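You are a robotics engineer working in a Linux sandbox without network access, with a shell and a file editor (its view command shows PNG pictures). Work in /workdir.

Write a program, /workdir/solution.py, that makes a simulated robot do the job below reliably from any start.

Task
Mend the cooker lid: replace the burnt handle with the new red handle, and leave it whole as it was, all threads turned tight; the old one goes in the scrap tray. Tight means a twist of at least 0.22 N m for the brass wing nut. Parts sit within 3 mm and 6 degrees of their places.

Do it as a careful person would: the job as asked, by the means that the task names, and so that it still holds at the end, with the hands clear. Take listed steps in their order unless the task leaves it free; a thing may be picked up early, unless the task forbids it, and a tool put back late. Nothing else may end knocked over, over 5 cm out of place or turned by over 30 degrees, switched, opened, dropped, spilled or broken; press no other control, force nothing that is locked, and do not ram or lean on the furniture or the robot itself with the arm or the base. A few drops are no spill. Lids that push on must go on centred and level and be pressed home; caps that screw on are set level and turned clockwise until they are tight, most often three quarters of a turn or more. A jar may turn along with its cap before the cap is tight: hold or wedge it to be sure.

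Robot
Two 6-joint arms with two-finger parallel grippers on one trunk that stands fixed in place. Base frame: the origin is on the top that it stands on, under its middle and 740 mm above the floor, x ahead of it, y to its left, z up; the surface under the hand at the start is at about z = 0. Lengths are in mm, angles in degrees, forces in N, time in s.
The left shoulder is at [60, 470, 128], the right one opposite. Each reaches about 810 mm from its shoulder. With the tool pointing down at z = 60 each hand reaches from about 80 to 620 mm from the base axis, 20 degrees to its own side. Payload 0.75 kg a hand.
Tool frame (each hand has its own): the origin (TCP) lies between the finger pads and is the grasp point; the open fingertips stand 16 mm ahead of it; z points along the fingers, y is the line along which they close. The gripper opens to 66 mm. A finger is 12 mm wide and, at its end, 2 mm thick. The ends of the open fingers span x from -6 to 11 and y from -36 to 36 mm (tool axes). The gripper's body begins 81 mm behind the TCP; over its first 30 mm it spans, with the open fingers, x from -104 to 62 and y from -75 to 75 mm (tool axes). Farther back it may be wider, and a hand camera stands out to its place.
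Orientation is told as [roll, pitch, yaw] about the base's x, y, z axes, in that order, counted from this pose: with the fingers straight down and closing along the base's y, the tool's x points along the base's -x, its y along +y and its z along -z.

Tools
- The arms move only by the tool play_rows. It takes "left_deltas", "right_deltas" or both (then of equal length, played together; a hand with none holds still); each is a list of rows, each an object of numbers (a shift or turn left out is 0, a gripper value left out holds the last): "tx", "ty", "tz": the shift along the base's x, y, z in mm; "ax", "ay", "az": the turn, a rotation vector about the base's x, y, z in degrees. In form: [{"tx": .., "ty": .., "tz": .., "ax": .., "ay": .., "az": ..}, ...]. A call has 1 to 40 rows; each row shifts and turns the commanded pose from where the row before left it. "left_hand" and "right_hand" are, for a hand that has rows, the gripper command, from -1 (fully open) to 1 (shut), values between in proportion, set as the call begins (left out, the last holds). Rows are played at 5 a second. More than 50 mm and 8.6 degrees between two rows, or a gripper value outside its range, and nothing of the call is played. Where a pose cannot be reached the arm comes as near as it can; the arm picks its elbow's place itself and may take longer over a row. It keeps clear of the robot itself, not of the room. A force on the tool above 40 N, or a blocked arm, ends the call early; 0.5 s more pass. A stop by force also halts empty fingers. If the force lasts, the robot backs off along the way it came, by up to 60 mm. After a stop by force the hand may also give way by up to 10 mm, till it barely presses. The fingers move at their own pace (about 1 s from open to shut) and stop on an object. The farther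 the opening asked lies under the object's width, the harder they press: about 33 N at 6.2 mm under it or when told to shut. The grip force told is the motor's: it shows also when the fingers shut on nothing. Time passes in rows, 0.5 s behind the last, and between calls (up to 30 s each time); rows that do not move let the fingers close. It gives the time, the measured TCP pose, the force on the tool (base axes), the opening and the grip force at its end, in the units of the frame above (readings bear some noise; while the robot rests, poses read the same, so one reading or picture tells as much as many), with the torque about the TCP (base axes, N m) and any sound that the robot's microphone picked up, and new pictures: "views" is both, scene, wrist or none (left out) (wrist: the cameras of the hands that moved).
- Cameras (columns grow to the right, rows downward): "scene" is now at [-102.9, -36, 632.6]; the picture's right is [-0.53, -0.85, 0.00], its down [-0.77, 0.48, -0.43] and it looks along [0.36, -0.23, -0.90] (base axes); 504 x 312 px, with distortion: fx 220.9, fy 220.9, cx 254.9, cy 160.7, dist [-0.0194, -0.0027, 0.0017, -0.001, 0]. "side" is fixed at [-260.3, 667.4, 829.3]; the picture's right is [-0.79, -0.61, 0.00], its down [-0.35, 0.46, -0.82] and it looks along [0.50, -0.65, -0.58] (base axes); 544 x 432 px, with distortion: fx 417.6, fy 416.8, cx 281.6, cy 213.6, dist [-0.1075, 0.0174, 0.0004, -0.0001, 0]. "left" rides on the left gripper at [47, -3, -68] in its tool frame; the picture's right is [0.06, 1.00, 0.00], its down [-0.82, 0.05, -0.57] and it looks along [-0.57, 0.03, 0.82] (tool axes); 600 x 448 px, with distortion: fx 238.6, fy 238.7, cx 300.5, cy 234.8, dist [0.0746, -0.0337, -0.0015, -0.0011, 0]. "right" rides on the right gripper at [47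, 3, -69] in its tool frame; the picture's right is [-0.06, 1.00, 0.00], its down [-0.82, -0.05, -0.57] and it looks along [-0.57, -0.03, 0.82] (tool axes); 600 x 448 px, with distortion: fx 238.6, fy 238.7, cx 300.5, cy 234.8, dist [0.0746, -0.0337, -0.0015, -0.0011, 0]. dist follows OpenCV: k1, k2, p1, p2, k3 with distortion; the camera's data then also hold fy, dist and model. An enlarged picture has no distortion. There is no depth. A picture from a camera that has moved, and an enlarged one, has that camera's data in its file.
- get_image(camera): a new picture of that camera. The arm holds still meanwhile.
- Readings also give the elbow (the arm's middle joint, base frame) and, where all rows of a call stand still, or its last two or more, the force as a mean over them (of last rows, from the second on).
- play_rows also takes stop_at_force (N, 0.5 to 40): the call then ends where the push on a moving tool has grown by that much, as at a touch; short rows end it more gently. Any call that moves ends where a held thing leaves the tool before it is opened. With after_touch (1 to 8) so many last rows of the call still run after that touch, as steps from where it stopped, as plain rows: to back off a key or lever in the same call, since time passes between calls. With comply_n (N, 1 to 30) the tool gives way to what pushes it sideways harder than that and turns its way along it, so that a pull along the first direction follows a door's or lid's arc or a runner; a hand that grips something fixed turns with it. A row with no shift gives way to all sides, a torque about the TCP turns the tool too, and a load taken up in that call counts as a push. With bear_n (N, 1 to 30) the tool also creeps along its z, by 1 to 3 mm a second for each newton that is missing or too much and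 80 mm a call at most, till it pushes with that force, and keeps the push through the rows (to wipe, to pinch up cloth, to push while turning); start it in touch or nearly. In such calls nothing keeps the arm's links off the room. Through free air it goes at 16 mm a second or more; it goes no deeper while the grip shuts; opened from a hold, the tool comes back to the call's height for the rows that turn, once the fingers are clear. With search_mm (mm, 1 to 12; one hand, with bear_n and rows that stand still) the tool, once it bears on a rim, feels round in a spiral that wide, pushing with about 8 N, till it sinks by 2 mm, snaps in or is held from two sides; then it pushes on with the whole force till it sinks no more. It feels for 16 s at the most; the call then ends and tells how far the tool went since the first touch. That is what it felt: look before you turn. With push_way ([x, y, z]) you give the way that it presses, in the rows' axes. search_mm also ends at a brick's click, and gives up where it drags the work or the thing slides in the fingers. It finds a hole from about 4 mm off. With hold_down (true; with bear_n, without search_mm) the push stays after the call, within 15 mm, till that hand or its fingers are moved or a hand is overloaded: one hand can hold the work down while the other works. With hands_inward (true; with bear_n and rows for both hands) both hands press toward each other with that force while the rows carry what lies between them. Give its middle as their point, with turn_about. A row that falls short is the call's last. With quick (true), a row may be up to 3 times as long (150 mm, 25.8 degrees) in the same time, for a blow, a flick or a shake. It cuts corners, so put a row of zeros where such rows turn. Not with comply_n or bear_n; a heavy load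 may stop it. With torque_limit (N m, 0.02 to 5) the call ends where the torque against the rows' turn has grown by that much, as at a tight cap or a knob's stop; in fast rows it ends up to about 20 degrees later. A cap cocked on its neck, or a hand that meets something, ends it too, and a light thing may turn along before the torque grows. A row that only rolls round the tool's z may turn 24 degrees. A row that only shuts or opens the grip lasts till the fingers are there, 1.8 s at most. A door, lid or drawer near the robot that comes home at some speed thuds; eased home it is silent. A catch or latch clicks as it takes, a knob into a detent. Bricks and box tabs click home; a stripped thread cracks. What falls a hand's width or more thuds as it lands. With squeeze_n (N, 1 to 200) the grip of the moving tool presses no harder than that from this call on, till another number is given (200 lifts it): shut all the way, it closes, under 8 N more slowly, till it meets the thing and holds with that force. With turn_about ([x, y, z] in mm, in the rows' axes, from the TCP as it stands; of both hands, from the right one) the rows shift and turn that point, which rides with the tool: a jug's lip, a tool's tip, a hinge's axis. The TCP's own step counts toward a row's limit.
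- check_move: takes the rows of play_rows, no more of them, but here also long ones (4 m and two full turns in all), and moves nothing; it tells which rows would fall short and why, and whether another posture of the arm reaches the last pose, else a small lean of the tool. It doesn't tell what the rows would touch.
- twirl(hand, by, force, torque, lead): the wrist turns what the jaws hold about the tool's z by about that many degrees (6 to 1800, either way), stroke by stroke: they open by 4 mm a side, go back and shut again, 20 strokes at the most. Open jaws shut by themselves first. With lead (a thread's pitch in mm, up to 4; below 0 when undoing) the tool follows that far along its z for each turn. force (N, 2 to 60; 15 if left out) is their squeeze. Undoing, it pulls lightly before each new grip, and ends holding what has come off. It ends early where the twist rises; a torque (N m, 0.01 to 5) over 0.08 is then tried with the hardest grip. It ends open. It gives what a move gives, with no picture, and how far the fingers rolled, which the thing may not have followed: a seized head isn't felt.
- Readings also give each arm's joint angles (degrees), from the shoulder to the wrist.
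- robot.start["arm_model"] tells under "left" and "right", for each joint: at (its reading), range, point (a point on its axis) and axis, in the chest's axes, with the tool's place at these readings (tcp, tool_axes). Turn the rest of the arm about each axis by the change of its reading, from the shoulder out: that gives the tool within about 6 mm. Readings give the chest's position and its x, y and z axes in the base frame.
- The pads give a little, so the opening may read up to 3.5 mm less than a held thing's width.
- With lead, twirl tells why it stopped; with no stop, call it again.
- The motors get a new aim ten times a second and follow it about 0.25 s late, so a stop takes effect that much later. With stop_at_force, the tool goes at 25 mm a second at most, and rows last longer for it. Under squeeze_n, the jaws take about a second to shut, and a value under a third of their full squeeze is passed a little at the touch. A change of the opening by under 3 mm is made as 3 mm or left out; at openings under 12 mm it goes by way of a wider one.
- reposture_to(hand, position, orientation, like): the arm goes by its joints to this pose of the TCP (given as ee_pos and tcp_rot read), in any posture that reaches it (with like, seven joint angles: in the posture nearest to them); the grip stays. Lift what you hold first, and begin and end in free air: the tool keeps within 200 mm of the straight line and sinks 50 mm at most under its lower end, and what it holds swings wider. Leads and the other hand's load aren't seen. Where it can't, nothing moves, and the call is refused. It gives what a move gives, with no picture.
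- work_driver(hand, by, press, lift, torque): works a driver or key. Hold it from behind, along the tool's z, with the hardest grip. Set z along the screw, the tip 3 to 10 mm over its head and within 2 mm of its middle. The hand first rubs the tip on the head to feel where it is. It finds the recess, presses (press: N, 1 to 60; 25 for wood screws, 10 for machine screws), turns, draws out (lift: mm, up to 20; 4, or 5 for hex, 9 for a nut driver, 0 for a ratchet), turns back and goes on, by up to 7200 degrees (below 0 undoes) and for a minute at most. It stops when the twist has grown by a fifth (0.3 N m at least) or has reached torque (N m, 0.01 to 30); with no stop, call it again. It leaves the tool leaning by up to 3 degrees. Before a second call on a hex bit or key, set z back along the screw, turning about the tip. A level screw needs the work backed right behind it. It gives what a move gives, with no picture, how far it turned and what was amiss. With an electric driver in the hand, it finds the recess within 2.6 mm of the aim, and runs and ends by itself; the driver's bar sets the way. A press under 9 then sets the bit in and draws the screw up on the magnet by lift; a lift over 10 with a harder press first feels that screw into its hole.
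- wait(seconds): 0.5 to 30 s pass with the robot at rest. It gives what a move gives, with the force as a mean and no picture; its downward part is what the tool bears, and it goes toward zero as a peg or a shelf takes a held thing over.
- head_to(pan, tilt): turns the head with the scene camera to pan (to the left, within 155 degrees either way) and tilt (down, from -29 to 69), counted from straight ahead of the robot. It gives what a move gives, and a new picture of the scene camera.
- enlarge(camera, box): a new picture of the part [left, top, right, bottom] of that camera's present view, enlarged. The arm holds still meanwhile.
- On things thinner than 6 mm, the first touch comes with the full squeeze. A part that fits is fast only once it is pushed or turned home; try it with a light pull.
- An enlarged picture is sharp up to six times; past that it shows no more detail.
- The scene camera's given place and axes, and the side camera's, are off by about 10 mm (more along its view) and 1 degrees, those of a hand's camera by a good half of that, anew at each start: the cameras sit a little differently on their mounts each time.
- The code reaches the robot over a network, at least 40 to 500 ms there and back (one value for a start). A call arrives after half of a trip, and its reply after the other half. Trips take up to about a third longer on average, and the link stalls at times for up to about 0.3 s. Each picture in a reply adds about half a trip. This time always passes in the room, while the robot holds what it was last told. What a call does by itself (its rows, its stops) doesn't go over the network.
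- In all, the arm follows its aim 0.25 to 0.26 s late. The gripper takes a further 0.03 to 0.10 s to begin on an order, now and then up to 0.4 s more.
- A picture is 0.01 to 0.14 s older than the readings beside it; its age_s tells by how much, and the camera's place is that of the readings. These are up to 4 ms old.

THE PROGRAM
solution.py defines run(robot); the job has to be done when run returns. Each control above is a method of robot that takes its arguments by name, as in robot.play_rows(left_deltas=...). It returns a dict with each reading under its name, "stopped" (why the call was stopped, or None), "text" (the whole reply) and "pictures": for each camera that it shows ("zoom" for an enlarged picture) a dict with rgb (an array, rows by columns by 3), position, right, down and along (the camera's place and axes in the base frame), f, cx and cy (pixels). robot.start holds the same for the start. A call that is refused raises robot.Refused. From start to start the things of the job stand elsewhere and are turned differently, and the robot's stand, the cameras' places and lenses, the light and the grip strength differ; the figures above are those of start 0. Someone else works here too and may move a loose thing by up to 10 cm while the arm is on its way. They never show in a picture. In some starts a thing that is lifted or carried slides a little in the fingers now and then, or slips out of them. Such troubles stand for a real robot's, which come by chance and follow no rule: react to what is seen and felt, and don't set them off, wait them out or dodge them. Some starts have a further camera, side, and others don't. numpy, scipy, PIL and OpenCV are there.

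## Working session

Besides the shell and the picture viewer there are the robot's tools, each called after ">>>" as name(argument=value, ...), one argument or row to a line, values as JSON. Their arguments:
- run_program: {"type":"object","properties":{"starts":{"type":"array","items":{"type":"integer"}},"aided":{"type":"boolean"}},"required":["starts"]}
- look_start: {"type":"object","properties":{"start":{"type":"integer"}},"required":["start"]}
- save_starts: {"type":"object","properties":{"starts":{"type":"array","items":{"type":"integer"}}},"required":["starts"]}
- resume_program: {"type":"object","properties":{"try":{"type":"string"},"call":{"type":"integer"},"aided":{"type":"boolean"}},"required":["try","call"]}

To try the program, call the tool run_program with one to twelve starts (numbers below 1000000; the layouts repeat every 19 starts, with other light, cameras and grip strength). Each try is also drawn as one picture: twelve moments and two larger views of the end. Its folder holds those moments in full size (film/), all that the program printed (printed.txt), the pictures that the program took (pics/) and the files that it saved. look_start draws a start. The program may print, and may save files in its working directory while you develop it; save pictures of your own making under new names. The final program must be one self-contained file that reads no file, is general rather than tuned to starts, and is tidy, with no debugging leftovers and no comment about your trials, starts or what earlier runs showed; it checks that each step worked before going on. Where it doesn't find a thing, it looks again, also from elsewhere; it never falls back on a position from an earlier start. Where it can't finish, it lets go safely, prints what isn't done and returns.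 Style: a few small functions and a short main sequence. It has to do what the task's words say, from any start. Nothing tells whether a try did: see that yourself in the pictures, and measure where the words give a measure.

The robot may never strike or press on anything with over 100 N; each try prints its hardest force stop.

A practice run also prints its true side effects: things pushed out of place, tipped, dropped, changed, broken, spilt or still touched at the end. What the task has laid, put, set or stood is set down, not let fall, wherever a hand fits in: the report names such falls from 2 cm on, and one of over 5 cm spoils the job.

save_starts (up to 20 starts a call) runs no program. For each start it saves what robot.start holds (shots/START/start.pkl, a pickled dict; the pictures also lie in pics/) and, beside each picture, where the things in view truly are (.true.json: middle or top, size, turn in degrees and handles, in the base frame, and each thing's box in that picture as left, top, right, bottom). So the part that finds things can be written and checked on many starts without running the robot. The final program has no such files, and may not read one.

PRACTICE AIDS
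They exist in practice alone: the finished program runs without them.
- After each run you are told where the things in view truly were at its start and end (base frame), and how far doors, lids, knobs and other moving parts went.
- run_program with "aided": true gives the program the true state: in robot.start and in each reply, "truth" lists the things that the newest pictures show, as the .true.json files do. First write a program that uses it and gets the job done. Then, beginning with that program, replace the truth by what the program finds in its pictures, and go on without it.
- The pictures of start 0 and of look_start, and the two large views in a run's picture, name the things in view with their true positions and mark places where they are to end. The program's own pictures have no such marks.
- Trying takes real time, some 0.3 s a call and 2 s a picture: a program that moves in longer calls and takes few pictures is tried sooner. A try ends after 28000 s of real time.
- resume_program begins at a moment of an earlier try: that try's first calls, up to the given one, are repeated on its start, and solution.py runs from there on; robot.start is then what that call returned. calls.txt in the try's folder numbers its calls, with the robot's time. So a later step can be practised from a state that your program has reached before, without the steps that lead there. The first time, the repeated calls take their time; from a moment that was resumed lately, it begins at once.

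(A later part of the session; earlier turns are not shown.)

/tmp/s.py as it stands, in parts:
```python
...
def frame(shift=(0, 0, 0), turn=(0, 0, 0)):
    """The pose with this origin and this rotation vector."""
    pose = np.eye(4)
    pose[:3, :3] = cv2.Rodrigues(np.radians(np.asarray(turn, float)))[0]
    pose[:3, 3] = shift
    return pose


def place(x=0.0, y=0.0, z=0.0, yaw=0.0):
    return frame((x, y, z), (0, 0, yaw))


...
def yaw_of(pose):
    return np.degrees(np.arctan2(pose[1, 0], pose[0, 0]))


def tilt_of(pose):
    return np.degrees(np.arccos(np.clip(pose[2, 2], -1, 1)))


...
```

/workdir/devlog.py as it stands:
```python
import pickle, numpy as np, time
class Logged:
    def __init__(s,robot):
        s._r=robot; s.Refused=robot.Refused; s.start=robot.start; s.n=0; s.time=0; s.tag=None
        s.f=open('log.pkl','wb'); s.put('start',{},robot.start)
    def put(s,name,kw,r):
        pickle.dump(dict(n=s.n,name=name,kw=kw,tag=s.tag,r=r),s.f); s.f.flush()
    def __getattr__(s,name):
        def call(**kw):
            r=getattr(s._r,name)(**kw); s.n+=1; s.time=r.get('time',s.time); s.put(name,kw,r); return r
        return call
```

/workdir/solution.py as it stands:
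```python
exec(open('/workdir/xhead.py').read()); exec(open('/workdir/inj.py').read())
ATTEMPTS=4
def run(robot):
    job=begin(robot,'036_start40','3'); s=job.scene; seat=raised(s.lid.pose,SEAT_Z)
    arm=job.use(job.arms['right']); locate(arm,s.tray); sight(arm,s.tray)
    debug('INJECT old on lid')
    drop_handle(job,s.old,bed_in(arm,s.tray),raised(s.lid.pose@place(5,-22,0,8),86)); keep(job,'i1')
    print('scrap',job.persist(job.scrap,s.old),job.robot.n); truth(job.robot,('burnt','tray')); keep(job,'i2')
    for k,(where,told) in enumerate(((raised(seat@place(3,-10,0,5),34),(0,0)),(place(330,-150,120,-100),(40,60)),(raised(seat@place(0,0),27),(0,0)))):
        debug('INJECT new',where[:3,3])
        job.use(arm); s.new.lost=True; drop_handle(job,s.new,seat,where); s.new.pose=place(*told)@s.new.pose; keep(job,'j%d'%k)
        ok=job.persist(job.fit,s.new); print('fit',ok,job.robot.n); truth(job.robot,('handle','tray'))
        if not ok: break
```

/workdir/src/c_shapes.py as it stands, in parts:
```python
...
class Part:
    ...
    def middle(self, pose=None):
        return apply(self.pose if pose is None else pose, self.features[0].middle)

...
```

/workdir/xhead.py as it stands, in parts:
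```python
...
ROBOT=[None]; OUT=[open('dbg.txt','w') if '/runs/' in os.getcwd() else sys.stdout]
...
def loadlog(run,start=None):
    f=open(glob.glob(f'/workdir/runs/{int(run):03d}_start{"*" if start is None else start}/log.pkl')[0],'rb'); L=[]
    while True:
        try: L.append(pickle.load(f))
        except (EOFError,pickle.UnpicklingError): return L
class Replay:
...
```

```bash
cd /workdir && cat src/f_task.py src/g_job.py
```

```text
# ---------------------------------------------------------------- gripping and setting down

OPENING = 46.0


def approach(arm, part, grip, opening=OPENING):
    """Bring the open fingers round a part, looking at it on the way."""
    arm.travel(raised(part.pose @ grip, 32))
    arm.grip(opening)
    sight(arm, part, NEAR)
    arm.settle(raised(part.pose @ grip, 32), sideways=1.5, upright=6)
    arm.move(raised(part.pose @ grip, 2), pace=10)


def grasp(arm, part, grip, widths, upright=1.8):
    """Look at a part between the open fingers, centre on it and shut them to a width within these."""
    sight(arm, part)
    arm.settle(part.pose @ grip, sideways=0.8, upright=upright)
    arm.grip(0)
    debug("gripped", part.name, part.pose[2, 3], "width", arm.width, gap(part.pose @ grip, arm.pose()))  #D
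    if not widths[0] < arm.width < widths[1]:
        raise Trouble(f"the fingers miss the {part.name}")
    arm.load, part.held = part, inverse(arm.pose()) @ part.pose


def lift(arm, height):
    arm.move(raised(arm.pose(), height), pace=4)
    in_hand(arm)


def release(arm):
    part, arm.load = arm.load, None
    part.put(arm.pose(part.held), FREE)
    arm.grip(arm.width + 12)


def lower(arm, spot):
    """Take the load to a spot, lower it until it is borne and let go."""
    arm.travel(raised(spot, 30), arm.load.held)
    in_hand(arm)
    bearings(arm)
    arm.move(raised(spot, 8), arm.load.held, pace=10)
    arm.touch_down(26)
    release(arm)


def set_down(arm, spot):
    """Put the load on a spot and see that it is there."""
    part = arm.load
    lower(arm, spot)
    sight(arm, part)
    debug("set down", part.name, part.pose[:3, 3], yaw_of(part.pose), tilt_of(part.pose))  #D
    arm.scene.rest(part, part.pose)
    arm.move(raised(arm.pose(), 50), pace=15)


def open_table(arm, part):
    """The place on the table, within easy reach, that is farthest from other things; its x points away."""
    inward = -np.sign(arm.points[0, 1])
    spots = [place(*arm.points[0, :2], 0, inward * angle) @ place(310) for angle in range(-20, 61, 10)]
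    return max(spots, key=lambda spot: min(170, arm.scene.clearance(part, spot[:3, 3])) - abs(spot[1, 3]) / 20)


def let_go(arm):
    """Empty the hand: a nut on its stud stays there, anything loose is laid on the open table."""
    part = arm.load
    if part and part.leeway is not ON_STUD:
        spot = open_table(arm, part)
        tool = spot @ place(yaw=-np.clip(arm.roll, -150, 150)) @ DOWN
        arm.travel(raised(tool, 25 + max(16, -part.lowest(tool @ part.held))))
        arm.touch_down(60)
        release(arm)
    arm.load = None
    arm.grip(max(arm.width, 25))
    arm.rise()


# ---------------------------------------------------------------- the wing nuts
# The fingers take a nut by its hub, with the wings between them.

PICK_GRIP, TURN_GRIP = place(0.8, 0, 17.3) @ DOWN, place(0.8, 0, 18.8) @ DOWN
HUB, WING, WING_TIPS, BAR_WIDTH = (10, 16), (EMPTY, 6), (30, 38), (20, 35)
TIGHT = 0.46  # N m as read at the wrist, whose own friction takes up to 0.1 of it


def facing(arm, pose, roll):
    """A nut's pose, the way round that puts the last joint nearest to an angle."""
    return min((pose, pose @ place(yaw=180)), key=lambda way: abs(arm.roll_for(way @ TURN_GRIP) - roll))


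def reach_for(arm, nut, way):
    """Bring the open fingers round a nut on its stud, for strokes clockwise (1) or the other way (-1)."""
    for _ in range(2):
        nut.pose = facing(arm, nut.pose, -70 * way)
        arm.travel(raised(nut.pose @ TURN_GRIP, 32))
        sight(arm, nut, NEAR)
    approach(arm, nut, TURN_GRIP)


def take_hold(arm, nut):
    """Grip a nut on its stud, and count the angle by which it lagged in the last stroke."""
    expected = nut.pose
    grasp(arm, nut, TURN_GRIP, HUB)
    nut.height += gap(expected, nut.pose)[5] / 360


def stroke(arm, nut, roll, **options):
    """Turn the held nut until the last joint is at an angle."""
    before = arm.roll
    arm.spin(roll - before, **options)
    nut.height -= (arm.roll - before) / 360
    nut.pose = nut.pose @ place(z=(before - arm.roll) / 360, yaw=before - arm.roll)
    debug("stroke", before, arm.roll, "height", nut.height, "twist", arm.twist, "width", arm.width)  #D


def wind_back(arm, nut, way):
    """Let go of a nut and turn the hand back for the next stroke, with the fingertips clear of the handle."""
    arm.load, nut.pose = None, facing(arm, nut.pose, -70 * way)
    arm.grip(OPENING)
    tips = apply(arm.pose(), (0, 0, 16))[2]
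    if tips < NUT_SEAT_Z + 4.5:
        arm.sink(tips - NUT_SEAT_Z - 6)
    arm.anchor()
    arm.spin(arm.roll_for(nut.pose @ TURN_GRIP) - arm.roll, torque_limit=0.3)
    if arm.stopped:
        raise Trouble(f"a finger catches beside the {nut.name}")


def comes_up(arm):
    """Pull lightly at the held nut; if it follows, it is off its stud and is lifted clear."""
    risen = 0.0
    for _ in range(3):
        risen -= arm.sink(-4)
        debug("pulled", risen, arm.push)  #D
        if risen > 3:
            arm.load.height, arm.load.leeway = None, FREE
            lift(arm, 20)
            return True
    return False


def unscrew(arm, nut):
    """Turn a nut off its stud, half a turn at a time, and lift it."""
    reach_for(arm, nut, -1)
    for _ in range(20):
        take_hold(arm, nut)
        last = nut.height + (arm.roll + 50) / 360 > NUT_FREE_Z - 0.1
        stroke(arm, nut, -160 if last else -50)
        if last and comes_up(arm):
            return
        wind_back(arm, nut, -1)
    raise Trouble(f"the {nut.name} does not come off")


def corner_for(arm, nut):
    """The free corner of the board that this arm reaches best, as a nut's pose."""
    spots = [arm.scene.lid.pose @ place(BOARD.middle[0] + x * 115, y * 78, BOARD_TOP, -56 * x * y)
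             for x in (-1, 1) for y in (-1, 1)]
    taken = [other.middle() for other in arm.scene.others(nut)]
    spot = min(spots, key=lambda spot: abs(arm.reach(spot) - 350)
               + sum(20 * max(0, 70 - size(spot[:3, 3] - middle)) for middle in taken))
    return facing(arm, spot, np.clip(arm.roll, -50, 50))


def move_by_wing(arm, nut):
    """Take a hemmed-in nut by whichever wing has more room, and stand it in a corner."""
    grip = max((place(x, 0, 26.5) @ DOWN for x in (15, -9)), key=lambda grip: arm.scene.finger_room(nut, grip, 16))
    approach(arm, nut, grip, 16)
    grasp(arm, nut, grip, WING)
    lift(arm, 24)
    set_down(arm, corner_for(arm, nut))


def under_tips(nut):
    """For a nut on its side: the level frame on the ground between its wing tips, with x toward its foot."""
    heading = np.degrees(np.arctan2(-nut.pose[1, 2], -nut.pose[0, 2]))
    return place(*apply(nut.pose, (0, 0, 12.4))[:2], nut.lowest(nut.pose), heading)


def pick_by_tips(arm, nut, lean):
    """Lift a nut that lies on its side, with the hand leaning toward its foot; returns its pose as it lay."""
    ways = [frame((0, 0, 1.5), (0, lean, 0)) @ place(yaw=yaw) @ DOWN @ place(-3.4 - lean / 7, 0, -16)
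            for yaw in (180, 0)]
    if lean or abs(arm.roll_for(under_tips(nut) @ ways[0])) < 100:
        ways.reverse()
    grip = inverse(nut.pose) @ under_tips(nut) @ ways[1]
    approach(arm, nut, grip)
    grasp(arm, nut, grip, WING_TIPS, 1.0)
    lift(arm, 24)
    return inverse(under_tips(nut)) @ nut.pose


def stand_up(arm, nut):
    """Take a nut that lies on its side to the open table, and there tip it over until it falls on its foot."""
    lie = pick_by_tips(arm, nut, 0)
    spot = open_table(arm, nut) @ place(yaw=np.sign(arm.points[0, 1]) * 90)
    set_down(arm, spot @ lie)
    tipped = frame(turn=(0, 86, 0)) @ pick_by_tips(arm, nut, -35)
    lower(arm, under_tips(nut) @ raised(tipped, -nut.lowest(tipped)))
    locate(arm, nut)
    if tilt_of(nut.pose) > 30:
        raise Trouble(f"the {nut.name} has not come upright")


def pick_nut(arm, nut):
    """Lift a loose nut by its hub."""
    if tilt_of(nut.pose) > 60:
        stand_up(arm, nut)
    nut.pose = facing(arm, nut.pose, 0)
    debug("room", arm.scene.finger_room(nut, PICK_GRIP, 25))  #D
    if arm.scene.finger_room(nut, PICK_GRIP, 25) < 3:
        move_by_wing(arm, nut)
    approach(arm, nut, PICK_GRIP, 25)
    grasp(arm, nut, PICK_GRIP, HUB, 0.6)
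    lift(arm, 20)


def start_thread(arm, nut):
    """Set the held nut on its stud and give it a first long turn, until the thread holds it."""
    for shift in sorted(product((0, -1.5, 1.5), repeat=2), key=size):
        top = nut.stud @ place(*shift, NUT_FREE_Z)
        top = top @ place(yaw=arm.roll_for(top @ PICK_GRIP) + 160)
        arm.travel(raised(top, 24) @ place(0, 5), nut.held)
        in_hand(arm)
        slid = gap(inverse(PICK_GRIP), nut.held)
        debug("slid", slid)  #D
        if size(slid[:2]) > 3.5 or size(slid[3:5]) > (4 if any(shift) else 8):
            raise Trouble(f"the {nut.name} has slid in the fingers")
        held = nudged(inverse(PICK_GRIP), slid * [1, 1, 1, 0, 0, 0])
        arm.landmarks.append((STUD, nut.stud))
        bearings(arm, top[:3, 3])
        arm.landmarks.pop()
        arm.move(raised(top, 7), held, pace=10)
        arm.settle(arm.above(top, 5), held, sideways=0.45)
        arm.touch_down(12)
        debug("on stud", gap(top, arm.pose(held)), arm.push)  #D
        nut.thread(NUT_FREE_Z, gap(nut.stud, arm.pose(nut.held))[5])
        stroke(arm, nut, 160, torque_limit=0.3)
        if not comes_up(arm):
            return wind_back(arm, nut, 1)
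    raise Trouble(f"the thread does not take the {nut.name}")


def screw_down(arm, nut):
    """Run a started nut down its stud, half a turn at a time, until it is tight."""
    for _ in range(20):
        take_hold(arm, nut)
        stroke(arm, nut, 50, torque_limit=0.2)
        if arm.stopped or nut.height < NUT_SEAT_Z + 0.1:
            while arm.twist < TIGHT and arm.roll < 155:
                stroke(arm, nut, arm.roll + 4)
            if arm.twist >= TIGHT:
                break
        wind_back(arm, nut, 1)
    else:
        raise Trouble(f"the {nut.name} does not come tight")
    arm.load = None
    arm.grip(OPENING)
    sight(arm, nut)
    debug("tight", nut.height, nut.pose[2, 3], yaw_of(nut.pose))  #D
    if nut.pose[2, 3] > NUT_SEAT_Z + 2:
        unscrew(arm, nut)
        raise Trouble(f"the {nut.name} bound above its seat and is off again")
    arm.rise()


# ---------------------------------------------------------------- the handles

OPEN_SPACE = frame((230, -260, 190)) @ DOWN


def handle_grip(along, lean):
    """The tool's pose on a handle, leaning to its far end, with the camera looking at the holes."""
    return frame((along, 0, 2), (0, lean, 0)) @ place(-8.4, 0, 16, 180) @ DOWN


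def best_grip(arm, handle, goal):
    """The grip nearest to upright and to the middle that has room, and serves a handle here and at its goal."""
    def cost(choice):
        total = abs(choice[0] - 75) / 30 + choice[1] / 10
        total += max(0, 4 - arm.scene.finger_room(handle, handle_grip(*choice), OPENING))
        for pose in (handle.pose, goal):
            tool = pose @ handle_grip(*choice)
            elbow = arm.angles_for(raised(tool, TRAVEL_Z - tool[2, 3]))[2]
            total += max(0, 45 - elbow) / 3 + max(0, 160 - size(tool[:2, 3])) / 5
        return total

    choice = min(product(range(45, 151, 15), range(0, 26, 5)), key=cost)
    debug("grip", choice, cost(choice))  #D
    return handle_grip(*choice)


def pick_handle(arm, handle, goal):
    """Grip a handle so that it can be taken to a goal, and lift it."""
    if handle.lost:
        locate(arm, handle)
    grip = best_grip(arm, handle, goal)
    roll = arm.roll_for(handle.pose @ grip)
    skew = frame(grip[:3, 3]) @ place(yaw=roll - np.clip(roll, -166, 166)) @ frame(-grip[:3, 3])
    approach(arm, handle, skew @ grip)
    grasp(arm, handle, skew @ grip, BAR_WIDTH)
    handle.held = handle.held @ skew
    lift(arm, 36)


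def swing_round(arm, goal):
    """Turn the load for a goal where there is room for it."""
    arm.rise()
    angles = arm.angles_for(OPEN_SPACE)
    for angles[5] in (arm.angles[5], arm.angles_for(goal, arm.load.held)[5]):
        arm.drive(angles)


def seat_handle(arm, seat):
    """Bring the holes of the held handle over the studs, feel them in and lower it to its seat."""
    handle, middle = arm.load, place(np.mean(STUDS))
    for shift in sorted(product((0, -1.8, 1.8), repeat=2), key=size):
        goal = seat @ middle @ place(*shift)
        arm.travel(raised(seat, 34), handle.held)
        in_hand(arm)
        for height in (9, 6):
            bearings(arm)
            arm.settle(arm.above(raised(goal, 22), height), handle.held @ middle, sideways=0.5)
        arm.touch_down(gap(goal, arm.pose(handle.held @ middle))[2] - 19)
        in_hand(arm)
        holes = apply(inverse(seat) @ arm.pose(handle.held), [(stud, 0, 0) for stud in STUDS])
        debug("holes", holes.ravel())  #D
        if holes[:, 2].max() < STUD_TOP - SEAT_Z - 1.7:
            break
    else:
        raise Trouble("the red handle does not go onto the studs")
    for height in (12, 5):
        arm.move(raised(seat @ middle, height), handle.held @ middle, pace=5)
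        debug("lowered", gap(seat @ middle, arm.pose(handle.held @ middle)), arm.push)  #D
    arm.touch_down(10)
    release(arm)
    sight(arm, handle)
    debug("seated", gap(seat, handle.pose))  #D
    if size(gap(seat @ middle, handle.pose @ middle)[:3]) > 4.5:
        raise Trouble("the red handle does not sit on its seat")
    handle.put(seat, FIXED)
    arm.move(raised(arm.pose(), 50), pace=15)


def bed_in(arm, tray):
    """The pose for a handle in the middle of the tray, with its far end toward the arm."""
    ways = [tray.pose @ place(z=TRAY_FLOOR, yaw=yaw) @ place(-OLD_BAR.middle[0]) for yaw in (0, 180)]
    return max(ways, key=arm.reach)
# ---------------------------------------------------------------- the job

ATTEMPTS = 6


class Job:
    """The steps of the job. Each begins with empty hands and can be taken up again after trouble."""

    def __init__(self, robot):
        self.robot, self.scene, self.active = robot, Scene(), None
        self.arms = {side: Arm(robot, side, self.scene) for side in ("right", "left")}

    def use(self, arm):
        """Make an arm ready for work, with the other out of its way."""
        if self.active not in (None, arm):
            self.active.park()
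        self.active = arm
        if arm.eye is arm.mount:
            arm.park()
            arm.calibrate()
        if not arm.landmarks:
            lock_on(arm)
        return arm

    def arm_for(self, nut):
        """The arm nearer to a nut's stud; it finds the nut again if that is lost."""
        arm = self.use(min(self.arms.values(), key=lambda arm: arm.reach(nut.stud)))
        if nut.lost:
            locate(arm, nut)
            off = gap(nut.stud, nut.pose)
            if size(off[:2]) < 6 and off[2] > SEAT_Z and tilt_of(nut.pose) < 15:
                nut.thread(nut.height or NUT_FREE_Z, off[5])
            else:
                nut.height = None
        return arm

    def look_around(self):
        scene = self.scene
        for arm in self.arms.values():
            arm.park()
        for part in (scene.lid, scene.tray, scene.new):
            survey(self.robot, part)
        scene.old.put(raised(scene.lid.pose, SEAT_Z), FIXED)
        for nut, stud in zip(scene.nuts, STUDS):
            nut.stud = scene.lid.pose @ place(stud)
            nut.thread(NUT_SEAT_Z, 0)

    def take_off(self, nut):
        arm = self.arm_for(nut)
        if nut.height:
            unscrew(arm, nut)
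        else:
            pick_nut(arm, nut)
        set_down(arm, corner_for(arm, nut))

    def scrap(self, handle):
        arm, tray = self.use(self.arms["right"]), self.scene.tray
        locate(arm, tray)
        sight(arm, tray)
        pick_handle(arm, handle, bed_in(arm, tray))
        arm.travel(raised(bed_in(arm, tray), 110), handle.held)
        sight(arm, tray, NEAR)
        set_down(arm, bed_in(arm, tray))
        ends = apply(inverse(tray.pose) @ handle.pose, np.vstack([body.corners for body in handle.bodies]))
        debug("in tray", abs(ends).max(0))  #D
        if np.any(abs(ends).max(0) > (120, 50, 32)):
            raise Trouble("the burnt handle does not lie in the tray")

    def fit(self, handle):
        arm, seat = self.use(self.arms["right"]), raised(self.scene.lid.pose, SEAT_Z)
        pick_handle(arm, handle, seat)
        swing_round(arm, seat)
        seat_handle(arm, seat)

    def put_on(self, nut):
        arm = self.arm_for(nut)
        if nut.height:
            reach_for(arm, nut, 1)
        else:
            pick_nut(arm, nut)
            start_thread(arm, nut)
        screw_down(arm, nut)

    def clear(self, *parts):
        """Empty the working hand and lift it; it will find its bearings afresh, and these parts if they are loose."""
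        if self.active:
            self.active.landmarks = []
            let_go(self.active)
        for part in parts:
            part.lost |= part.leeway in (FLAT, FREE)

    def finish(self):
        self.clear()
        for arm in self.arms.values():
            arm.park()

    def persist(self, step, *parts):
        """Try a step until it is done, a few times at most; returns whether it is."""
        for attempt in range(ATTEMPTS):
            try:
                if attempt:
                    self.clear(*parts)
                step(*parts)
                return True
            except (Trouble, self.robot.Refused) as trouble:
                print(f"Trouble: {trouble}.")
                debug("TROUBLE", trouble); truth(self.robot, ("nut", "handle", "tray"))  #D
        return False


def run(robot):
    job = Job(robot)
    job = begin(robot)  #D
    old, new, (inner, outer) = job.scene.old, job.scene.new, job.scene.nuts
    steps = [("find the parts", job.look_around),
             ("take off the inner nut", job.take_off, inner),
             ("take off the outer nut", job.take_off, outer),
             ("lay the burnt handle in the scrap tray", job.scrap, old),
             ("fit the red handle", job.fit, new),
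             ("screw the inner nut tight", job.put_on, inner),
             ("screw the outer nut tight", job.put_on, outer)]
    steps = steps[FIRST[0]:]  #D
    while steps and job.persist(*steps[0][1:]):
        steps.pop(0)
        keep(job, str(7 - len(steps)))  #D
    job.persist(job.finish)
    if steps:
        print("Not done: " + "; ".join(step[0] for step in steps) + ".")
```

```bash
cd /workdir && cat xhead.py inj.py v.py summ.py build.py; ls runs | tail -40; grep -n "KEPT\|INJECT" runs/046_start40/dbg.txt
```

```text
import sys,glob,pickle,os,time; sys.path.insert(0,'/workdir')
import numpy as np
np.set_printoptions(precision=2,suppress=True,linewidth=200)
ROBOT=[None]; OUT=[open('dbg.txt','w') if '/runs/' in os.getcwd() else sys.stdout]
def debug(*a):
    r=ROBOT[0]
    print('#%d'%(r.n if r else 0),*[round(float(x),2) if isinstance(x,(float,np.floating)) else x for x in a],flush=True,file=OUT[0])
for f in sorted(glob.glob('/workdir/src/[a-z]_*.py')): exec(compile(open(f).read(),f,'exec'),globals())
from devlog import Logged
def tool(point,yaw): return place(*point,yaw)@DOWN
def truth(robot,names=('nut',)):
    r=robot.get_image(camera='scene')
    debug('truth',[(t['centre'],t['yaw'],t['tilt']) for t in r.get('truth',[]) if any(n in t['name'] for n in names) and 'centre' in t])
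def loadlog(run,start=None):
    f=open(glob.glob(f'/workdir/runs/{int(run):03d}_start{"*" if start is None else start}/log.pkl')[0],'rb'); L=[]
    while True:
        try: L.append(pickle.load(f))
        except (EOFError,pickle.UnpicklingError): return L
class Replay:
    Refused=RuntimeError
    def __init__(s,L,n=0): s.L=L; s.start=L[0]['r']; s.n=n
    def __getattr__(s,name):
        def call(**kw):
            s.n+=1; e=s.L[s.n]; assert e['name']==name,(s.n,name,e['name']); return e['r']
        return call
def overlay(views,reach=1.5,gamma=0.7):
    ims={}
    for v in views:
        p=v[0]; im=ims.setdefault(id(p),np.ascontiguousarray((255*(p.rgb/255)**gamma).astype(np.uint8)))
        pts,px,nm,good=match(*v,reach); at=p.pixels(apply(v[2],pts)) if len(pts) else []
        for x,y,g in zip(at,px,good): cv2.circle(im,(int(round(x[0])),int(round(x[1]))),1,(0,255,0) if g and size(x-y)<1.5 else (255,0,255),-1)
    return list(ims.values())
FITS=[]
def spy():
    global fit
    plain=fit
    def fit(guess,spread,views,reaches):
        out=plain(guess,spread,views,reaches); FITS.append((overlay(views(np.array(guess,float))),overlay(views(out[0])))); return out
from lm import montage
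def parts_of(job):
    c=job.scene; return dict(lid=c.lid,tray=c.tray,old=c.old,new=c.new,a=c.nuts[0],b=c.nuts[1])
LEE=dict(FLAT=FLAT,FREE=FREE,FIXED=FIXED,ON_STUD=ON_STUD)
def keep(job,name):
    P=parts_of(job)
    st=dict(parts={k:{a:v for a,v in p.__dict__.items() if a not in('name','features','focus','span','turns','bodies','stances')} for k,p in P.items()})
    st['arms']={s:{k:getattr(a,k) for k in a.__dict__ if k not in('robot','view','load','landmarks','scene')} for s,a in job.arms.items()}
    st['load']={s:[k for k,p in P.items() if p is a.load] for s,a in job.arms.items()}
    st['locked']={s:bool(a.landmarks) for s,a in job.arms.items()}
    st['active']=job.active and job.active.side; st['start']=START[0]; st['n']=job.robot.n
    pickle.dump(st,open(f'state_{name}.pkl','wb')); debug('KEPT',name,'call',job.robot.n,'t',job.robot.time)
START=[None]; FIRST=[0]; RESUME=[None]
def restore(robot,run,name):
    st=pickle.load(open(f'/workdir/runs/{run}/state_{name}.pkl','rb'))
    robot.start=START[0]=st['start']; job=Job(robot); robot.n=st['n']
    P=parts_of(job)
    for k,d in st['parts'].items():
        P[k].__dict__.update(d); P[k].leeway=[v for v in LEE.values() if v==P[k].leeway][0]
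    for s,a in job.arms.items():
        a.__dict__.update(st['arms'][s]); a.load=P[st['load'][s][0]] if st['load'][s] else None
        if st['locked'][s]: a.landmarks=[(f,P['lid'].pose) for f in P['lid'].features+SCREWS]
    job.active=st['active'] and job.arms[st['active']]
    return job
def begin(robot,run=None,name=None):
    robot=ROBOT[0]=Logged(robot)
    if RESUME[0]: run,name=RESUME[0]; FIRST[0]=int(name) if name.isdigit() else 0
    if run is None: START[0]=robot.start; return Job(robot)
    job=restore(robot,run,name)
    r=robot.wait(seconds=0.5)
    for a in job.arms.values(): a.note(r)
    return job
# dev: drop or misplace things with the arm, then let the job's own steps recover
def drop_nut(job,nut,xyz,yaw=0,tilt=0,tell=True):
    arm=job.arm_for(nut); was=nut.pose; pick_nut(arm,nut)
    goal=job.scene.lid.pose@place(*xyz)
    goal=facing(arm,goal@place(yaw=yaw),0)@frame(turn=(tilt,0,0))
    arm.travel(goal,nut.held); release(arm); arm.grip(40); job.robot.wait(seconds=1); arm.rise()
    nut.lost=True
    if not tell: nut.put(was,FLAT)
    truth(job.robot)
def park_again(job,nut):
    ok=job.persist(job.take_off,nut); truth(job.robot); print('reparked',ok,'call',job.robot.n); return ok
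def drop_handle(job,handle,goal,where):
    arm=job.use(job.arms['right']); pick_handle(arm,handle,goal)
    if where is not None:
        swing_round(arm,where); arm.travel(where,handle.held)
    try:
        arm.load=None; arm.grip(60); job.robot.wait(seconds=1); arm.grip(0)
    finally:
        handle.pose,handle.lost=arm.pose(handle.held),True
    truth(job.robot,('handle',)); job.clear()
def table_again(job,handle,spot):
    def step():
        arm=job.use(job.arms['right']); pick_handle(arm,handle,spot); swing_round(arm,spot); set_down(arm,spot)
    ok=job.persist(step); truth(job.robot,('handle',)); print('again',ok,'call',job.robot.n); return ok
import sys
exec(open('/workdir/xhead.py').read())
# v.py RUN START COLS WIDTH calls...
L=loadlog(sys.argv[1],sys.argv[2]); ims=[];lab=[]
for e in L:
    if str(e['n']) in sys.argv[5:]:
        for c,p in e['r'].get('pictures',{}).items(): ims.append((255*(p['rgb']/255)**0.8).astype(np.uint8)); lab.append(f"{e['n']} {c}")
montage(ims,int(sys.argv[3]),int(sys.argv[4]),labels=lab)
import sys,glob,re,ast,numpy as np
for run in sys.argv[1:]:
  for d in sorted(glob.glob(f'runs/{int(run):03d}_start*'),key=lambda s:int(s.split('start')[1])):
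    T=open(d+'/dbg.txt').read().splitlines()
    on=sum(' on stud ' in l for l in T); holes=sum(' holes ' in l for l in T)
    best={}
    for l in T:
        m=re.match(r'#(\d+) (sight|in hand) (.*?) (-?\d+) .*(\[\[.*\]\])',l)
        if m:
            h=np.array(ast.literal_eval(m[5])); n=(2 if 'red' in m[3] else 1)
            if m[2]=='sight': h=h[:n]
            k=(m[1],m[2],m[3]); best[k]=max(best.get(k,0),h[:,0].sum()/max(5,h[:,1].sum()))
    low=sorted((round(v,2),k[0],k[1][0],k[2].split()[0]) for k,v in best.items() if v>0.2)[:2]
    tw=[]
    for i,l in enumerate(T):
        if ' tight ' in l:
            s=[x for x in T[:i] if ' stroke ' in x]; tw.append((float(s[-1].split('twist')[1].split()[0]),float(np.median([float(x.split('twist')[1].split()[0]) for x in s[-12:-4]])),l.split()[2:4]))
    cal=[round(sum(a for a,b in h)/sum(b for a,b in h),2) for h in [ast.literal_eval(l[l.index('[['):]) for l in T if 'calibrated' in l]]
    sv=[l.split()[-6:][0] for l in T if ' survey ' in l]
    print(d[5:],'stud',on,'holes',holes,'tr',sum('TROUBLE' in l for l in T),'cal',cal,'lock',sum('lock on' in l for l in T),'sv',len(sv),' '.join('%.2f@%s%s%s'%x for x in low),' '.join('%.2f/%.2f/%s/%s'%(a,b,*c) for a,b,c in tw))
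import glob,sys,re
parts=[open(f).read() for f in sorted(glob.glob('/workdir/src/[a-z]_*.py'))]
text='\n\n\n'.join('\n'.join(l for l in p.strip('\n').split('\n') if not l.rstrip().endswith('#D')) for p in parts)+'\n'
assert 'debug' not in text and 'truth' not in text
open(sys.argv[1] if len(sys.argv)>1 else '/workdir/solution.py','w').write(text)
compile(text,'solution.py','exec'); print(len(text.split('\n')),'lines')
034_start43
034_start44
034_start45
035_start34
036_start29
036_start34
036_start38
036_start40
037_start40
038_start40
039_start40
040_start40
041_start46
041_start47
041_start48
041_start49
041_start50
041_start51
041_start52
041_start53
041_start54
041_start55
041_start56
041_start57
042_start40
043_start58
043_start59
043_start60
043_start61
043_start62
043_start63
043_start64
043_start65
043_start66
043_start67
043_start68
043_start69
044_start49
045_start49
046_start40
6:#429 INJECT old on lid
15:#461 KEPT i1 call 461 t 726.1
198:#793 KEPT i2 call 793 t 1056.4
199:#793 INJECT new [344.07  68.15  84.  ]
210:#836 KEPT j0 call 836 t 1127.8
246:#916 INJECT new [ 330. -150.  120.]
257:#955 KEPT j1 call 955 t 1281.4
316:#1097 INJECT new [354.06  71.18  77.  ]
327:#1137 KEPT j2 call 1137 t 1515.4
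```

```bash
cd /workdir && for f in $(grep -l "slipped" runs/0*/dbg.txt 2>/dev/null); do echo "== $f"; grep -A1 "TROUBLE.*slipped" $f | cut -c1-260; done; grep -l "slipped" runs/0*/printed.txt | tr '\n' ' '; echo; sed -n 1,60p runs/046_start40/dbg.txt | cut -c1-200
```

```text
== runs/034_start38/dbg.txt
#389 TROUBLE the red handle has slipped out of the fingers
#390 truth [([58.0, -153.0, 8.0], -44.0, 0), ([171.0, -146.0, 24.0], 146.0, 0), ([326.0, -145.0, 24.0], 39.0, 0), ([331.0, -405.0, 12.0], -79.0, 0), ([331.0, -407.0, 15.0], -81.0, 0)]
== runs/034_start45/dbg.txt
#395 TROUBLE the red handle has slipped out of the fingers
#396 truth [([237.0, -264.0, 8.0], -29.0, 0), ([429.0, 334.0, 24.0], -35.0, 0), ([273.0, 105.0, 24.0], -35.0, 0), ([478.0, -96.0, 12.0], -99.0, 0), ([479.0, -93.0, 15.0], -99.0, 0)]
== runs/041_start54/dbg.txt
#414 TROUBLE the burnt handle has slipped out of the fingers
#415 truth [([143.0, -164.0, 8.0], 110.0, 0), ([271.0, 187.0, 24.0], 34.0, 0), ([270.0, -45.0, 24.0], 146.0, 0), ([350.0, -52.0, 58.0], -90.0, 0), ([293.0, -283.0, 15.0], -84.0, 0)]
== runs/041_start56/dbg.txt
#463 TROUBLE the red handle has slipped out of the fingers
#464 truth [([192.0, -236.0, 8.0], -87.0, 0), ([421.0, 333.0, 24.0], -34.0, 0), ([271.0, 105.0, 24.0], -34.0, 0), ([412.0, -80.0, 12.0], -55.0, 0), ([415.0, -77.0, 15.0], -55.0, 0)]
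== runs/041_start57/dbg.txt
#406 TROUBLE the burnt handle has slipped out of the fingers
#407 truth [([64.0, -147.0, 8.0], -57.0, 0), ([172.0, -146.0, 24.0], 146.0, 0), ([326.0, -145.0, 24.0], 34.0, 0), ([250.0, -151.0, 58.0], -90.0, 0), ([331.0, -407.0, 15.0], -81.0, 0)]
runs/034_start38/printed.txt runs/034_start45/printed.txt runs/041_start54/printed.txt runs/041_start56/printed.txt runs/041_start57/printed.txt runs/043_start68/printed.txt 
#413 calibrated right [ 9.65 -0.26 -1.49 -0.12 -0.46 -0.01] [[79, 117], [79, 117], [47, 92], [68, 79]]
#419 lock on (0, 0) [[74, 93], [18, 18], [3, 14], [1, 14], [0, 0], [14, 14]] [ 0.15  0.01  0.42  0.34  0.58 -0.99  9.05 -6.63  0.88]
#425 view (-20, 0)
#426 locate scrap tray 0.87 True [ 347.52 -210.95   -3.4 ] 120.55 1.43
#429 sight scrap tray 0 hand moved [0.89 1.34 4.94] thing [ 0.88 -2.73 -0.    0.   -0.   -0.24] [[166, 182], [50, 52], [0, 0], [0, 0], [0, 0], [14, 14], [14, 14]]
#429 INJECT old on lid
#429 grip (75, 5) 0.5
#436 sight burnt handle 0 hand moved [ 1.24 -2.06 -3.84] thing [-0. -0.  0. -0. -0. -0.] [[152, 161], [67, 95], [35, 36], [0, 0], [7, 10], [14, 14], [11, 14]]
#437 settled 1 [-0.82 -0.91 -5.49 -0.8  -1.07  0.16]
#441 sight burnt handle 0 hand moved [ 0.12  0.26 -0.26] thing [-0. -0.  0. -0. -0. -0.] [[140, 155], [78, 112], [30, 36], [0, 0], [8, 12], [10, 14], [9, 14]]
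#442 settled 1 [ 0.77  0.11 -0.5   0.21  0.55 -0.03]
#443 gripped burnt handle 50.0 width 29.2 [ 0.14 -0.5   0.9  -0.31 -0.75  0.01]
#447 in hand burnt handle 0 29.2 [ 0.02 -0.31 -0.32  0.15  0.33 -0.  ] [[68, 81], [61, 71]]
#458 truth [([104.0, -109.0, 8.0], 108.0, 0), ([266.0, -51.0, 39.0], -82.0, 89)]
#461 KEPT i1 call 461 t 726.1
#467 lock on (0, 0) [[75, 91], [18, 18], [3, 14], [2, 14], [0, 0], [14, 14]] [ 0.55  0.82 -0.08  0.18  0.85 -0.52 12.14 -9.34  6.87]
#473 view (-20, 0)
#474 locate scrap tray 0.81 True [ 351.34 -212.98   -3.16] 120.41 0.75
#477 sight scrap tray 0 hand moved [ 0.3  -0.15  2.48] thing [-1.39 -1.79 -0.   -0.   -0.    0.14] [[153, 180], [49, 51], [0, 0], [0, 0], [0, 0], [14, 14], [14, 14]]
#483 view (-20, 0)
#484 locate burnt handle -0.01 False [300.76 171.08   0.  ] 80.0 0.0
#485 locate burnt handle 0.01 False [685.48 126.37 -17.46] -143.22 0.27
#486 locate burnt handle 0.63 False [266.1   82.91 -88.74] -80.22 0.9
#487 locate burnt handle 0.22 False [386.45 -16.01  35.93] 42.81 29.26
#488 locate burnt handle -0.01 True [288.2 117.7  45. ] 80.0 0.0
#489 locate burnt handle -0.0 True [625.24  74.79  45.1 ] -149.79 0.0
#495 view (-120, 0)
#496 locate burnt handle -0.0 True [265.82 176.49  -1.5 ] -101.98 0.01
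#497 locate burnt handle -0.01 True [442.26 -77.43   0.  ] 30.0 0.0
#498 locate burnt handle 0.59 False [ 294.77  -59.93 -111.13] 99.85 0.74
#499 locate burnt handle 0.35 False [398.65 266.34 -11.49] -105.69 14.94
#500 locate burnt handle -0.0 True [237.14  -3.02  46.25] 79.95 0.01
#501 locate burnt handle -0.01 False [259.94 164.8   45.  ] 80.0 0.0
#502 locate burnt handle -0.01 True [417.14 -89.99  45.  ] 30.0 0.0
#503 locate burnt handle 0.35 True [265.13  18.32  15.56] -80.56 0.13
#509 view (-40, -120)
#510 locate burnt handle 0.07 False [488.27 222.84   4.76] -109.31 0.06
#511 locate burnt handle 0.46 False [250.01  42.98 -22.48] -77.83 21.15
#512 locate burnt handle 0.35 False [334.54  11.97 -11.56] 9.39 13.87
#513 locate burnt handle 0.05 True [467.89 176.25  45.8 ] -109.74 0.02
#514 locate burnt handle 0.55 False [249.31  45.15 -23.43] -77.67 21.86
#515 locate burnt handle 0.39 False [ 666.72 -120.54  -40.82] 144.73 39.7
#516 locate burnt handle 0.05 False [347.1  335.52  33.63] -82.05 0.24
#522 view (-40, 120)
#523 locate burnt handle 0.67 False [278.25  42.97 -26.04] -77.53 0.11
#524 locate burnt handle 0.1 False [535.63 157.22 -62.  ] -166.45 37.83
#525 locate burnt handle 0.71 False [277.58  39.6  -23.66] -77.34 0.46
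#526 locate burnt handle 0.03 True [360.22  61.05  43.8 ] 48.12 0.08
#527 locate burnt handle -0.01 True [154.37  82.29  45.  ] 95.0 0.0
#528 locate burnt handle 0.04 False [625.43 118.39  23.06] -163.06 21.05
#534 view (60, 0)
#535 locate burnt handle 0.66 False [373.67 192.33  29.88] 73.48 29.33
#536 locate burnt handle 0.4 False [478.1   18.49 -24.1 ] -174.88 7.88
#537 locate burnt handle 0.22 False [696.67 -68.21 -22.52] 159.6 0.39
#538 locate burnt handle 0.56 False [260.35 149.43 -80.54] -85.14 21.21
#539 locate burnt handle 0.11 False [341.91 367.67  14.96] -62.63 0.15
#540 locate burnt handle 0.5 True [ 610.6  -113.13   23.83] 92.21 27.04
#541 locate burnt handle 0.23 False [647.8  101.85  56.98] 176.37 0.81
#542 locate burnt handle 0.35 True [271.44 -30.56  47.73] 4.43 7.33
#542 TROUBLE the right hand's camera does not find the burnt handle
```

```bash
cd /workdir && cat devlog.py lm.py lint.py t20.py; ls runs/046_start40; ls runs/*/log.pkl | wc -l; nproc
```

```text
import pickle, numpy as np, time
class Logged:
    def __init__(s,robot):
        s._r=robot; s.Refused=robot.Refused; s.start=robot.start; s.n=0; s.time=0; s.tag=None
        s.f=open('log.pkl','wb'); s.put('start',{},robot.start)
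    def put(s,name,kw,r):
        pickle.dump(dict(n=s.n,name=name,kw=kw,tag=s.tag,r=r),s.f); s.f.flush()
    def __getattr__(s,name):
        def call(**kw):
            r=getattr(s._r,name)(**kw); s.n+=1; s.time=r.get('time',s.time); s.put(name,kw,r); return r
        return call
import sys,cv2,numpy as np,pickle,glob
def load(run):
    f=open(glob.glob(f'/workdir/runs/{int(run):03d}_*/log.pkl')[0],'rb'); L=[]
    while True:
        try: e=pickle.load(f)
        except (EOFError,pickle.UnpicklingError): return L
        if isinstance(e,list): return e
        L.append(e)
def montage(ims,cols,W,out='/workdir/pics/m.png',labels=None,H=None):
    o=[]
    H=H or int(W*448/600)
    for i,im in enumerate(ims):
        s=min(W/im.shape[1],H/im.shape[0])
        im=cv2.resize(im,None,fx=s,fy=s,interpolation=cv2.INTER_CUBIC if s>1 else cv2.INTER_AREA)
        if im.ndim==2: im=np.dstack([im]*3)
        c=np.zeros((H,W,3),np.uint8); c[:im.shape[0],:im.shape[1]]=im[:H,:W]
        if labels: cv2.putText(c,str(labels[i]),(3,14),0,0.45,(255,255,0),1)
        o.append(c)
    while len(o)%cols: o.append(o[0]*0)
    cv2.imwrite(out,np.vstack([np.hstack(o[i:i+cols]) for i in range(0,len(o),cols)])[:,:,::-1])
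if __name__=='__main__':
    L=load(sys.argv[1]); cols=int(sys.argv[2]); W=int(sys.argv[3]); sel=sys.argv[4:]
    ims=[];lab=[]
    for e in L:
        for c,p in e['r'].get('pictures',{}).items():
            if not sel and e['n']>0 or str(e['n']) in sel or f"{e['n']}{c}" in sel or f"{e['tag']}:{c}" in sel or e['tag'] in sel:
                ims.append(p['rgb']); lab.append(f"{e['n']} {c} {e['tag']}")
    montage(ims,cols,W,labels=lab); print(len(ims))
import ast,collections,re
s=open('/workdir/solution.py').read(); t=ast.parse(s)
words=collections.Counter(re.findall(r'[A-Za-z_]\w*',s))
for n in ast.walk(t):
    names=[]
    if isinstance(n,(ast.FunctionDef,ast.ClassDef)): names=[n.name]
    if isinstance(n,ast.Name) and isinstance(n.ctx,ast.Store): names=[n.id]
    if isinstance(n,ast.Attribute) and isinstance(n.ctx,ast.Store): names=[n.attr]
    for x in names:
        if words[x]<2: print('unused',x,n.lineno)
    if isinstance(n,ast.FunctionDef):
        st={m.id for m in ast.walk(n) if isinstance(m,ast.Name) and isinstance(m.ctx,ast.Store)}|{a.arg for a in n.args.args}
        ld={m.id for m in ast.walk(n) if isinstance(m,ast.Name) and isinstance(m.ctx,ast.Load)}
        for x in st-ld-{'_','self'}: print('local unused',x,n.name)
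        if n.end_lineno-n.lineno>27: print('long',n.name,n.end_lineno-n.lineno)
# offline: survey with the new confirm on logged pictures
exec(open('/workdir/xhead.py').read())
import json,re
OUT[0]=open('/dev/null','w')
for run,starts in ((31,(20,21,22,23,24,25,27,28,29,30,31,32)),(34,range(34,46))):
  for s in starts:
    f=open(f'/workdir/runs/{run:03d}_start{s}/log.pkl','rb'); L=[pickle.load(f) for _ in range(14)]
    sc=Scene(); k=[i for i,e in enumerate(L) if e['name']=='head_to']; out=[]
    old=[l for l in open(f'/workdir/runs/{run:03d}_start{s}/dbg.txt') if 'survey' in l]
    for part,i in zip((sc.lid,sc.tray,sc.new),k):
        view=Picture(L[i]['r']['pictures']['scene']); g=guesses(view,part.features[0],0.0,(250,-80),400)[0]
        t=time.time(); m,p=confirm(Picture(L[i+1]['r']['pictures']['zoom']),part,g)
        out.append('%.2f (%.0f %.0f %.0f) %.0f t%.0f %.1fs'%(m,*p[:3,3],yaw_of(p),tilt_of(p),time.time()-t))
    print(s,' | '.join(out),'  OLD',[re.search(r' (\d\.\d+) ',l).group(1) for l in old])
calls.txt
dbg.txt
film
film.png
log.pkl
pics
printed.txt
solution.py
state_i1.pkl
state_i2.pkl
state_j0.pkl
state_j1.pkl
state_j2.pkl
97
2
```

```bash
cd /workdir && cp -r src src_046 && cat > t26.py <<'EOF'
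# offline: replay a run, and at each confirm of the burnt handle also try side-lying poses
import sys,os,copy
run,start=sys.argv[1:3]
os.makedirs('/tmp/rp',exist_ok=True); os.chdir('/tmp/rp')
exec(open(f'/workdir/runs/{int(run):03d}_start{start}/solution.py').read().replace('def run(','def go('))
L=loadlog(run,start)
OUT[0]=open('/dev/null','w')
plain=confirm
SIDE=[place(shift,yaw=yaw)@frame(turn=(0,pitch,0))@frame(turn=(90,0,0)) for shift,pitch,yaw in product((0,22,-22),(0,8,-8,25,-25),(0,180))]
def confirm(picture,part,guess,hiding=()):
    m,p=plain(picture,part,guess,hiding)
    if part.name=='burnt handle':
        q=copy.copy(part); q.lies=SIDE; m2,p2=plain(picture,q,guess,hiding)
        if max(m,m2)>0.4: print(ROBOT[0].n,'flat %.2f'%m,part.middle(p),'%.0f %.0f'%(yaw_of(p),tilt_of(p)),'| side %.2f'%m2,part.middle(p2),'%.0f %.0f'%(yaw_of(p2),tilt_of(p2)),flush=True)
    return m,p
def truth(robot,names=('nut',)):
    r=robot.get_image(camera='scene'); print('truth',[(t['centre'],t['yaw'],t['tilt']) for t in r.get('truth',[]) if 'burnt' in t['name'] and 'centre' in t],flush=True)
    if robot.n>int(sys.argv[3]): sys.exit()
go(Replay(L))
EOF
(timeout 550 python3 t26.py 46 40 600 > /tmp/a46.txt 2>&1 &) ; timeout 550 python3 t26.py 45 49 5000 2>&1 | tail -40; sleep 20; cat /tmp/a46.txt | tail -40
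```

```text
Traceback (most recent call last):
  File "/workdir/t26.py", line 6, in <module>
    L=loadlog(run,start)
  File "<string>", line 15, in loadlog
TypeError: int() argument must be a string, a bytes-like object or a real number, not 'function'
Traceback (most recent call last):
  File "/workdir/t26.py", line 6, in <module>
    L=loadlog(run,start)
  File "<string>", line 15, in loadlog
TypeError: int() argument must be a string, a bytes-like object or a real number, not 'function'
```

```bash
cd /workdir && sed -i 's/^run,start=sys.argv/RUN,START_=sys.argv/; s/{int(run):03d}_start{start}/{int(RUN):03d}_start{START_}/; s/loadlog(run,start)/loadlog(RUN,START_)/' t26.py && (timeout 550 python3 t26.py 46 40 600 > /tmp/a46.txt 2>&1 &) ; timeout 550 python3 t26.py 45 49 5000 2>&1 | tail -40; sleep 10; cat /tmp/a46.txt | tail -40
```

```text
truth [([299.0, -71.0, 8.0], -110.0, 0)]
463 flat 0.46 [363.12  93.29  21.08] -179 1 | side 0.36 [366.46 102.59   9.07] -3 91
464 flat 0.47 [300.94 -75.08  11.08] -110 0 | side 0.30 [296.23 -73.28  32.71] -111 69
467 flat 0.45 [363.29  90.39  21.84] -0 10 | side 0.42 [327.78  56.46  56.37] 177 73
468 flat 1.31 [364.36 268.22  56.55] -111 24 | side 1.21 [365.86 252.18  61.05] -112 104
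477 flat 0.78 [299.94 -77.89  13.58] -110 0 | side 0.63 [298.14 -77.33  20.96] -112 60
scrap True 525
truth [([453.0, -167.0, 12.0], -63.0, 0)]
truth [([311.0, -339.0, 8.0], -157.0, 0)]
585 flat 0.43 [ 317.26 -336.2    12.21] -156 0 | side 0.24 [ 315.09 -329.88   -8.69] -157 94
597 flat 0.81 [ 314.1  -337.18   12.63] -156 0 | side 0.49 [ 322.75 -334.56   43.5 ] -156 113
scrap True 640
truth [([454.0, -167.0, 12.0], -63.0, 0)]
truth [([420.0, -120.0, 28.0], -44.0, 10)]
699 flat 0.82 [ 420.08 -116.47   32.16] -44 9 | side 0.74 [ 419.56 -118.02   32.96] -44 69
scrap True 751
truth [([451.0, -163.0, 12.0], -63.0, 0)]
Traceback (most recent call last):
  File "/workdir/t26.py", line 19, in <module>
    go(Replay(L))
    ~~^^^^^^^^^^^
  File "<string>", line 8, in go
  File "<string>", line 15, in drop_handle
  File "/workdir/src/d_arm.py", line 212, in travel
    self.move(raised(goal, max(0.0, TRAVEL_Z - (goal @ inverse(held))[2, 3])), held)
    ~~~~~~~~~^^^^^^^^^^^^^^^^^^^^^^^^^^^^^^^^^^^^^^^^^^^^^^^^^^^^^^^^^^^^^^^^^^^^^^^
  File "/workdir/src/d_arm.py", line 147, in move
    raise Trouble(f"a place is beyond the {self.side} arm's reach")
Trouble: a place is beyond the right arm's reach
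truth [([266.0, -51.0, 39.0], -82.0, 89)]
486 flat 0.63 [279.03   7.26 -80.24] -80 1 | side 0.56 [266.47 -44.73  44.25] -83 90
498 flat 0.59 [ 281.55   15.67 -102.66] 100 1 | side 0.57 [270.68 -58.02  34.62] -83 89
503 flat 0.35 [277.75 -57.44  23.61] -81 0 | side 0.67 [270.56 -58.29  31.71] -82 88
511 flat 0.46 [265.14 -24.35  12.18] -78 21 | side 0.50 [267.03 -15.44  28.22] 100 66
512 flat 0.35 [410.35  23.65 -20.44] 9 14 | side 0.47 [388.9    9.34 -15.02] -0 121
514 flat 0.55 [264.67 -21.78  11.88] -78 22 | side 0.55 [279.34 -55.31   0.97] -78 87
523 flat 0.67 [294.83 -32.03 -18.18] -78 0 | side 0.61 [273.15 -47.2   28.02] -82 88
525 flat 0.71 [294.43 -35.39 -16.27] -77 0 | side 0.63 [267.96 -56.02  41.49] -82 92
535 flat 0.66 [394.67 260.3   -0.14] 73 29 | side 0.67 [400.92 278.85  -2.75] -106 97
536 flat 0.40 [403.29  11.4   -6.34] -175 8 | side 0.42 [411.65   4.27 -11.86] -170 56
538 flat 0.56 [265.31  80.29 -46.53] -85 21 | side 0.51 [258.9   39.83  12.46] -87 86
```

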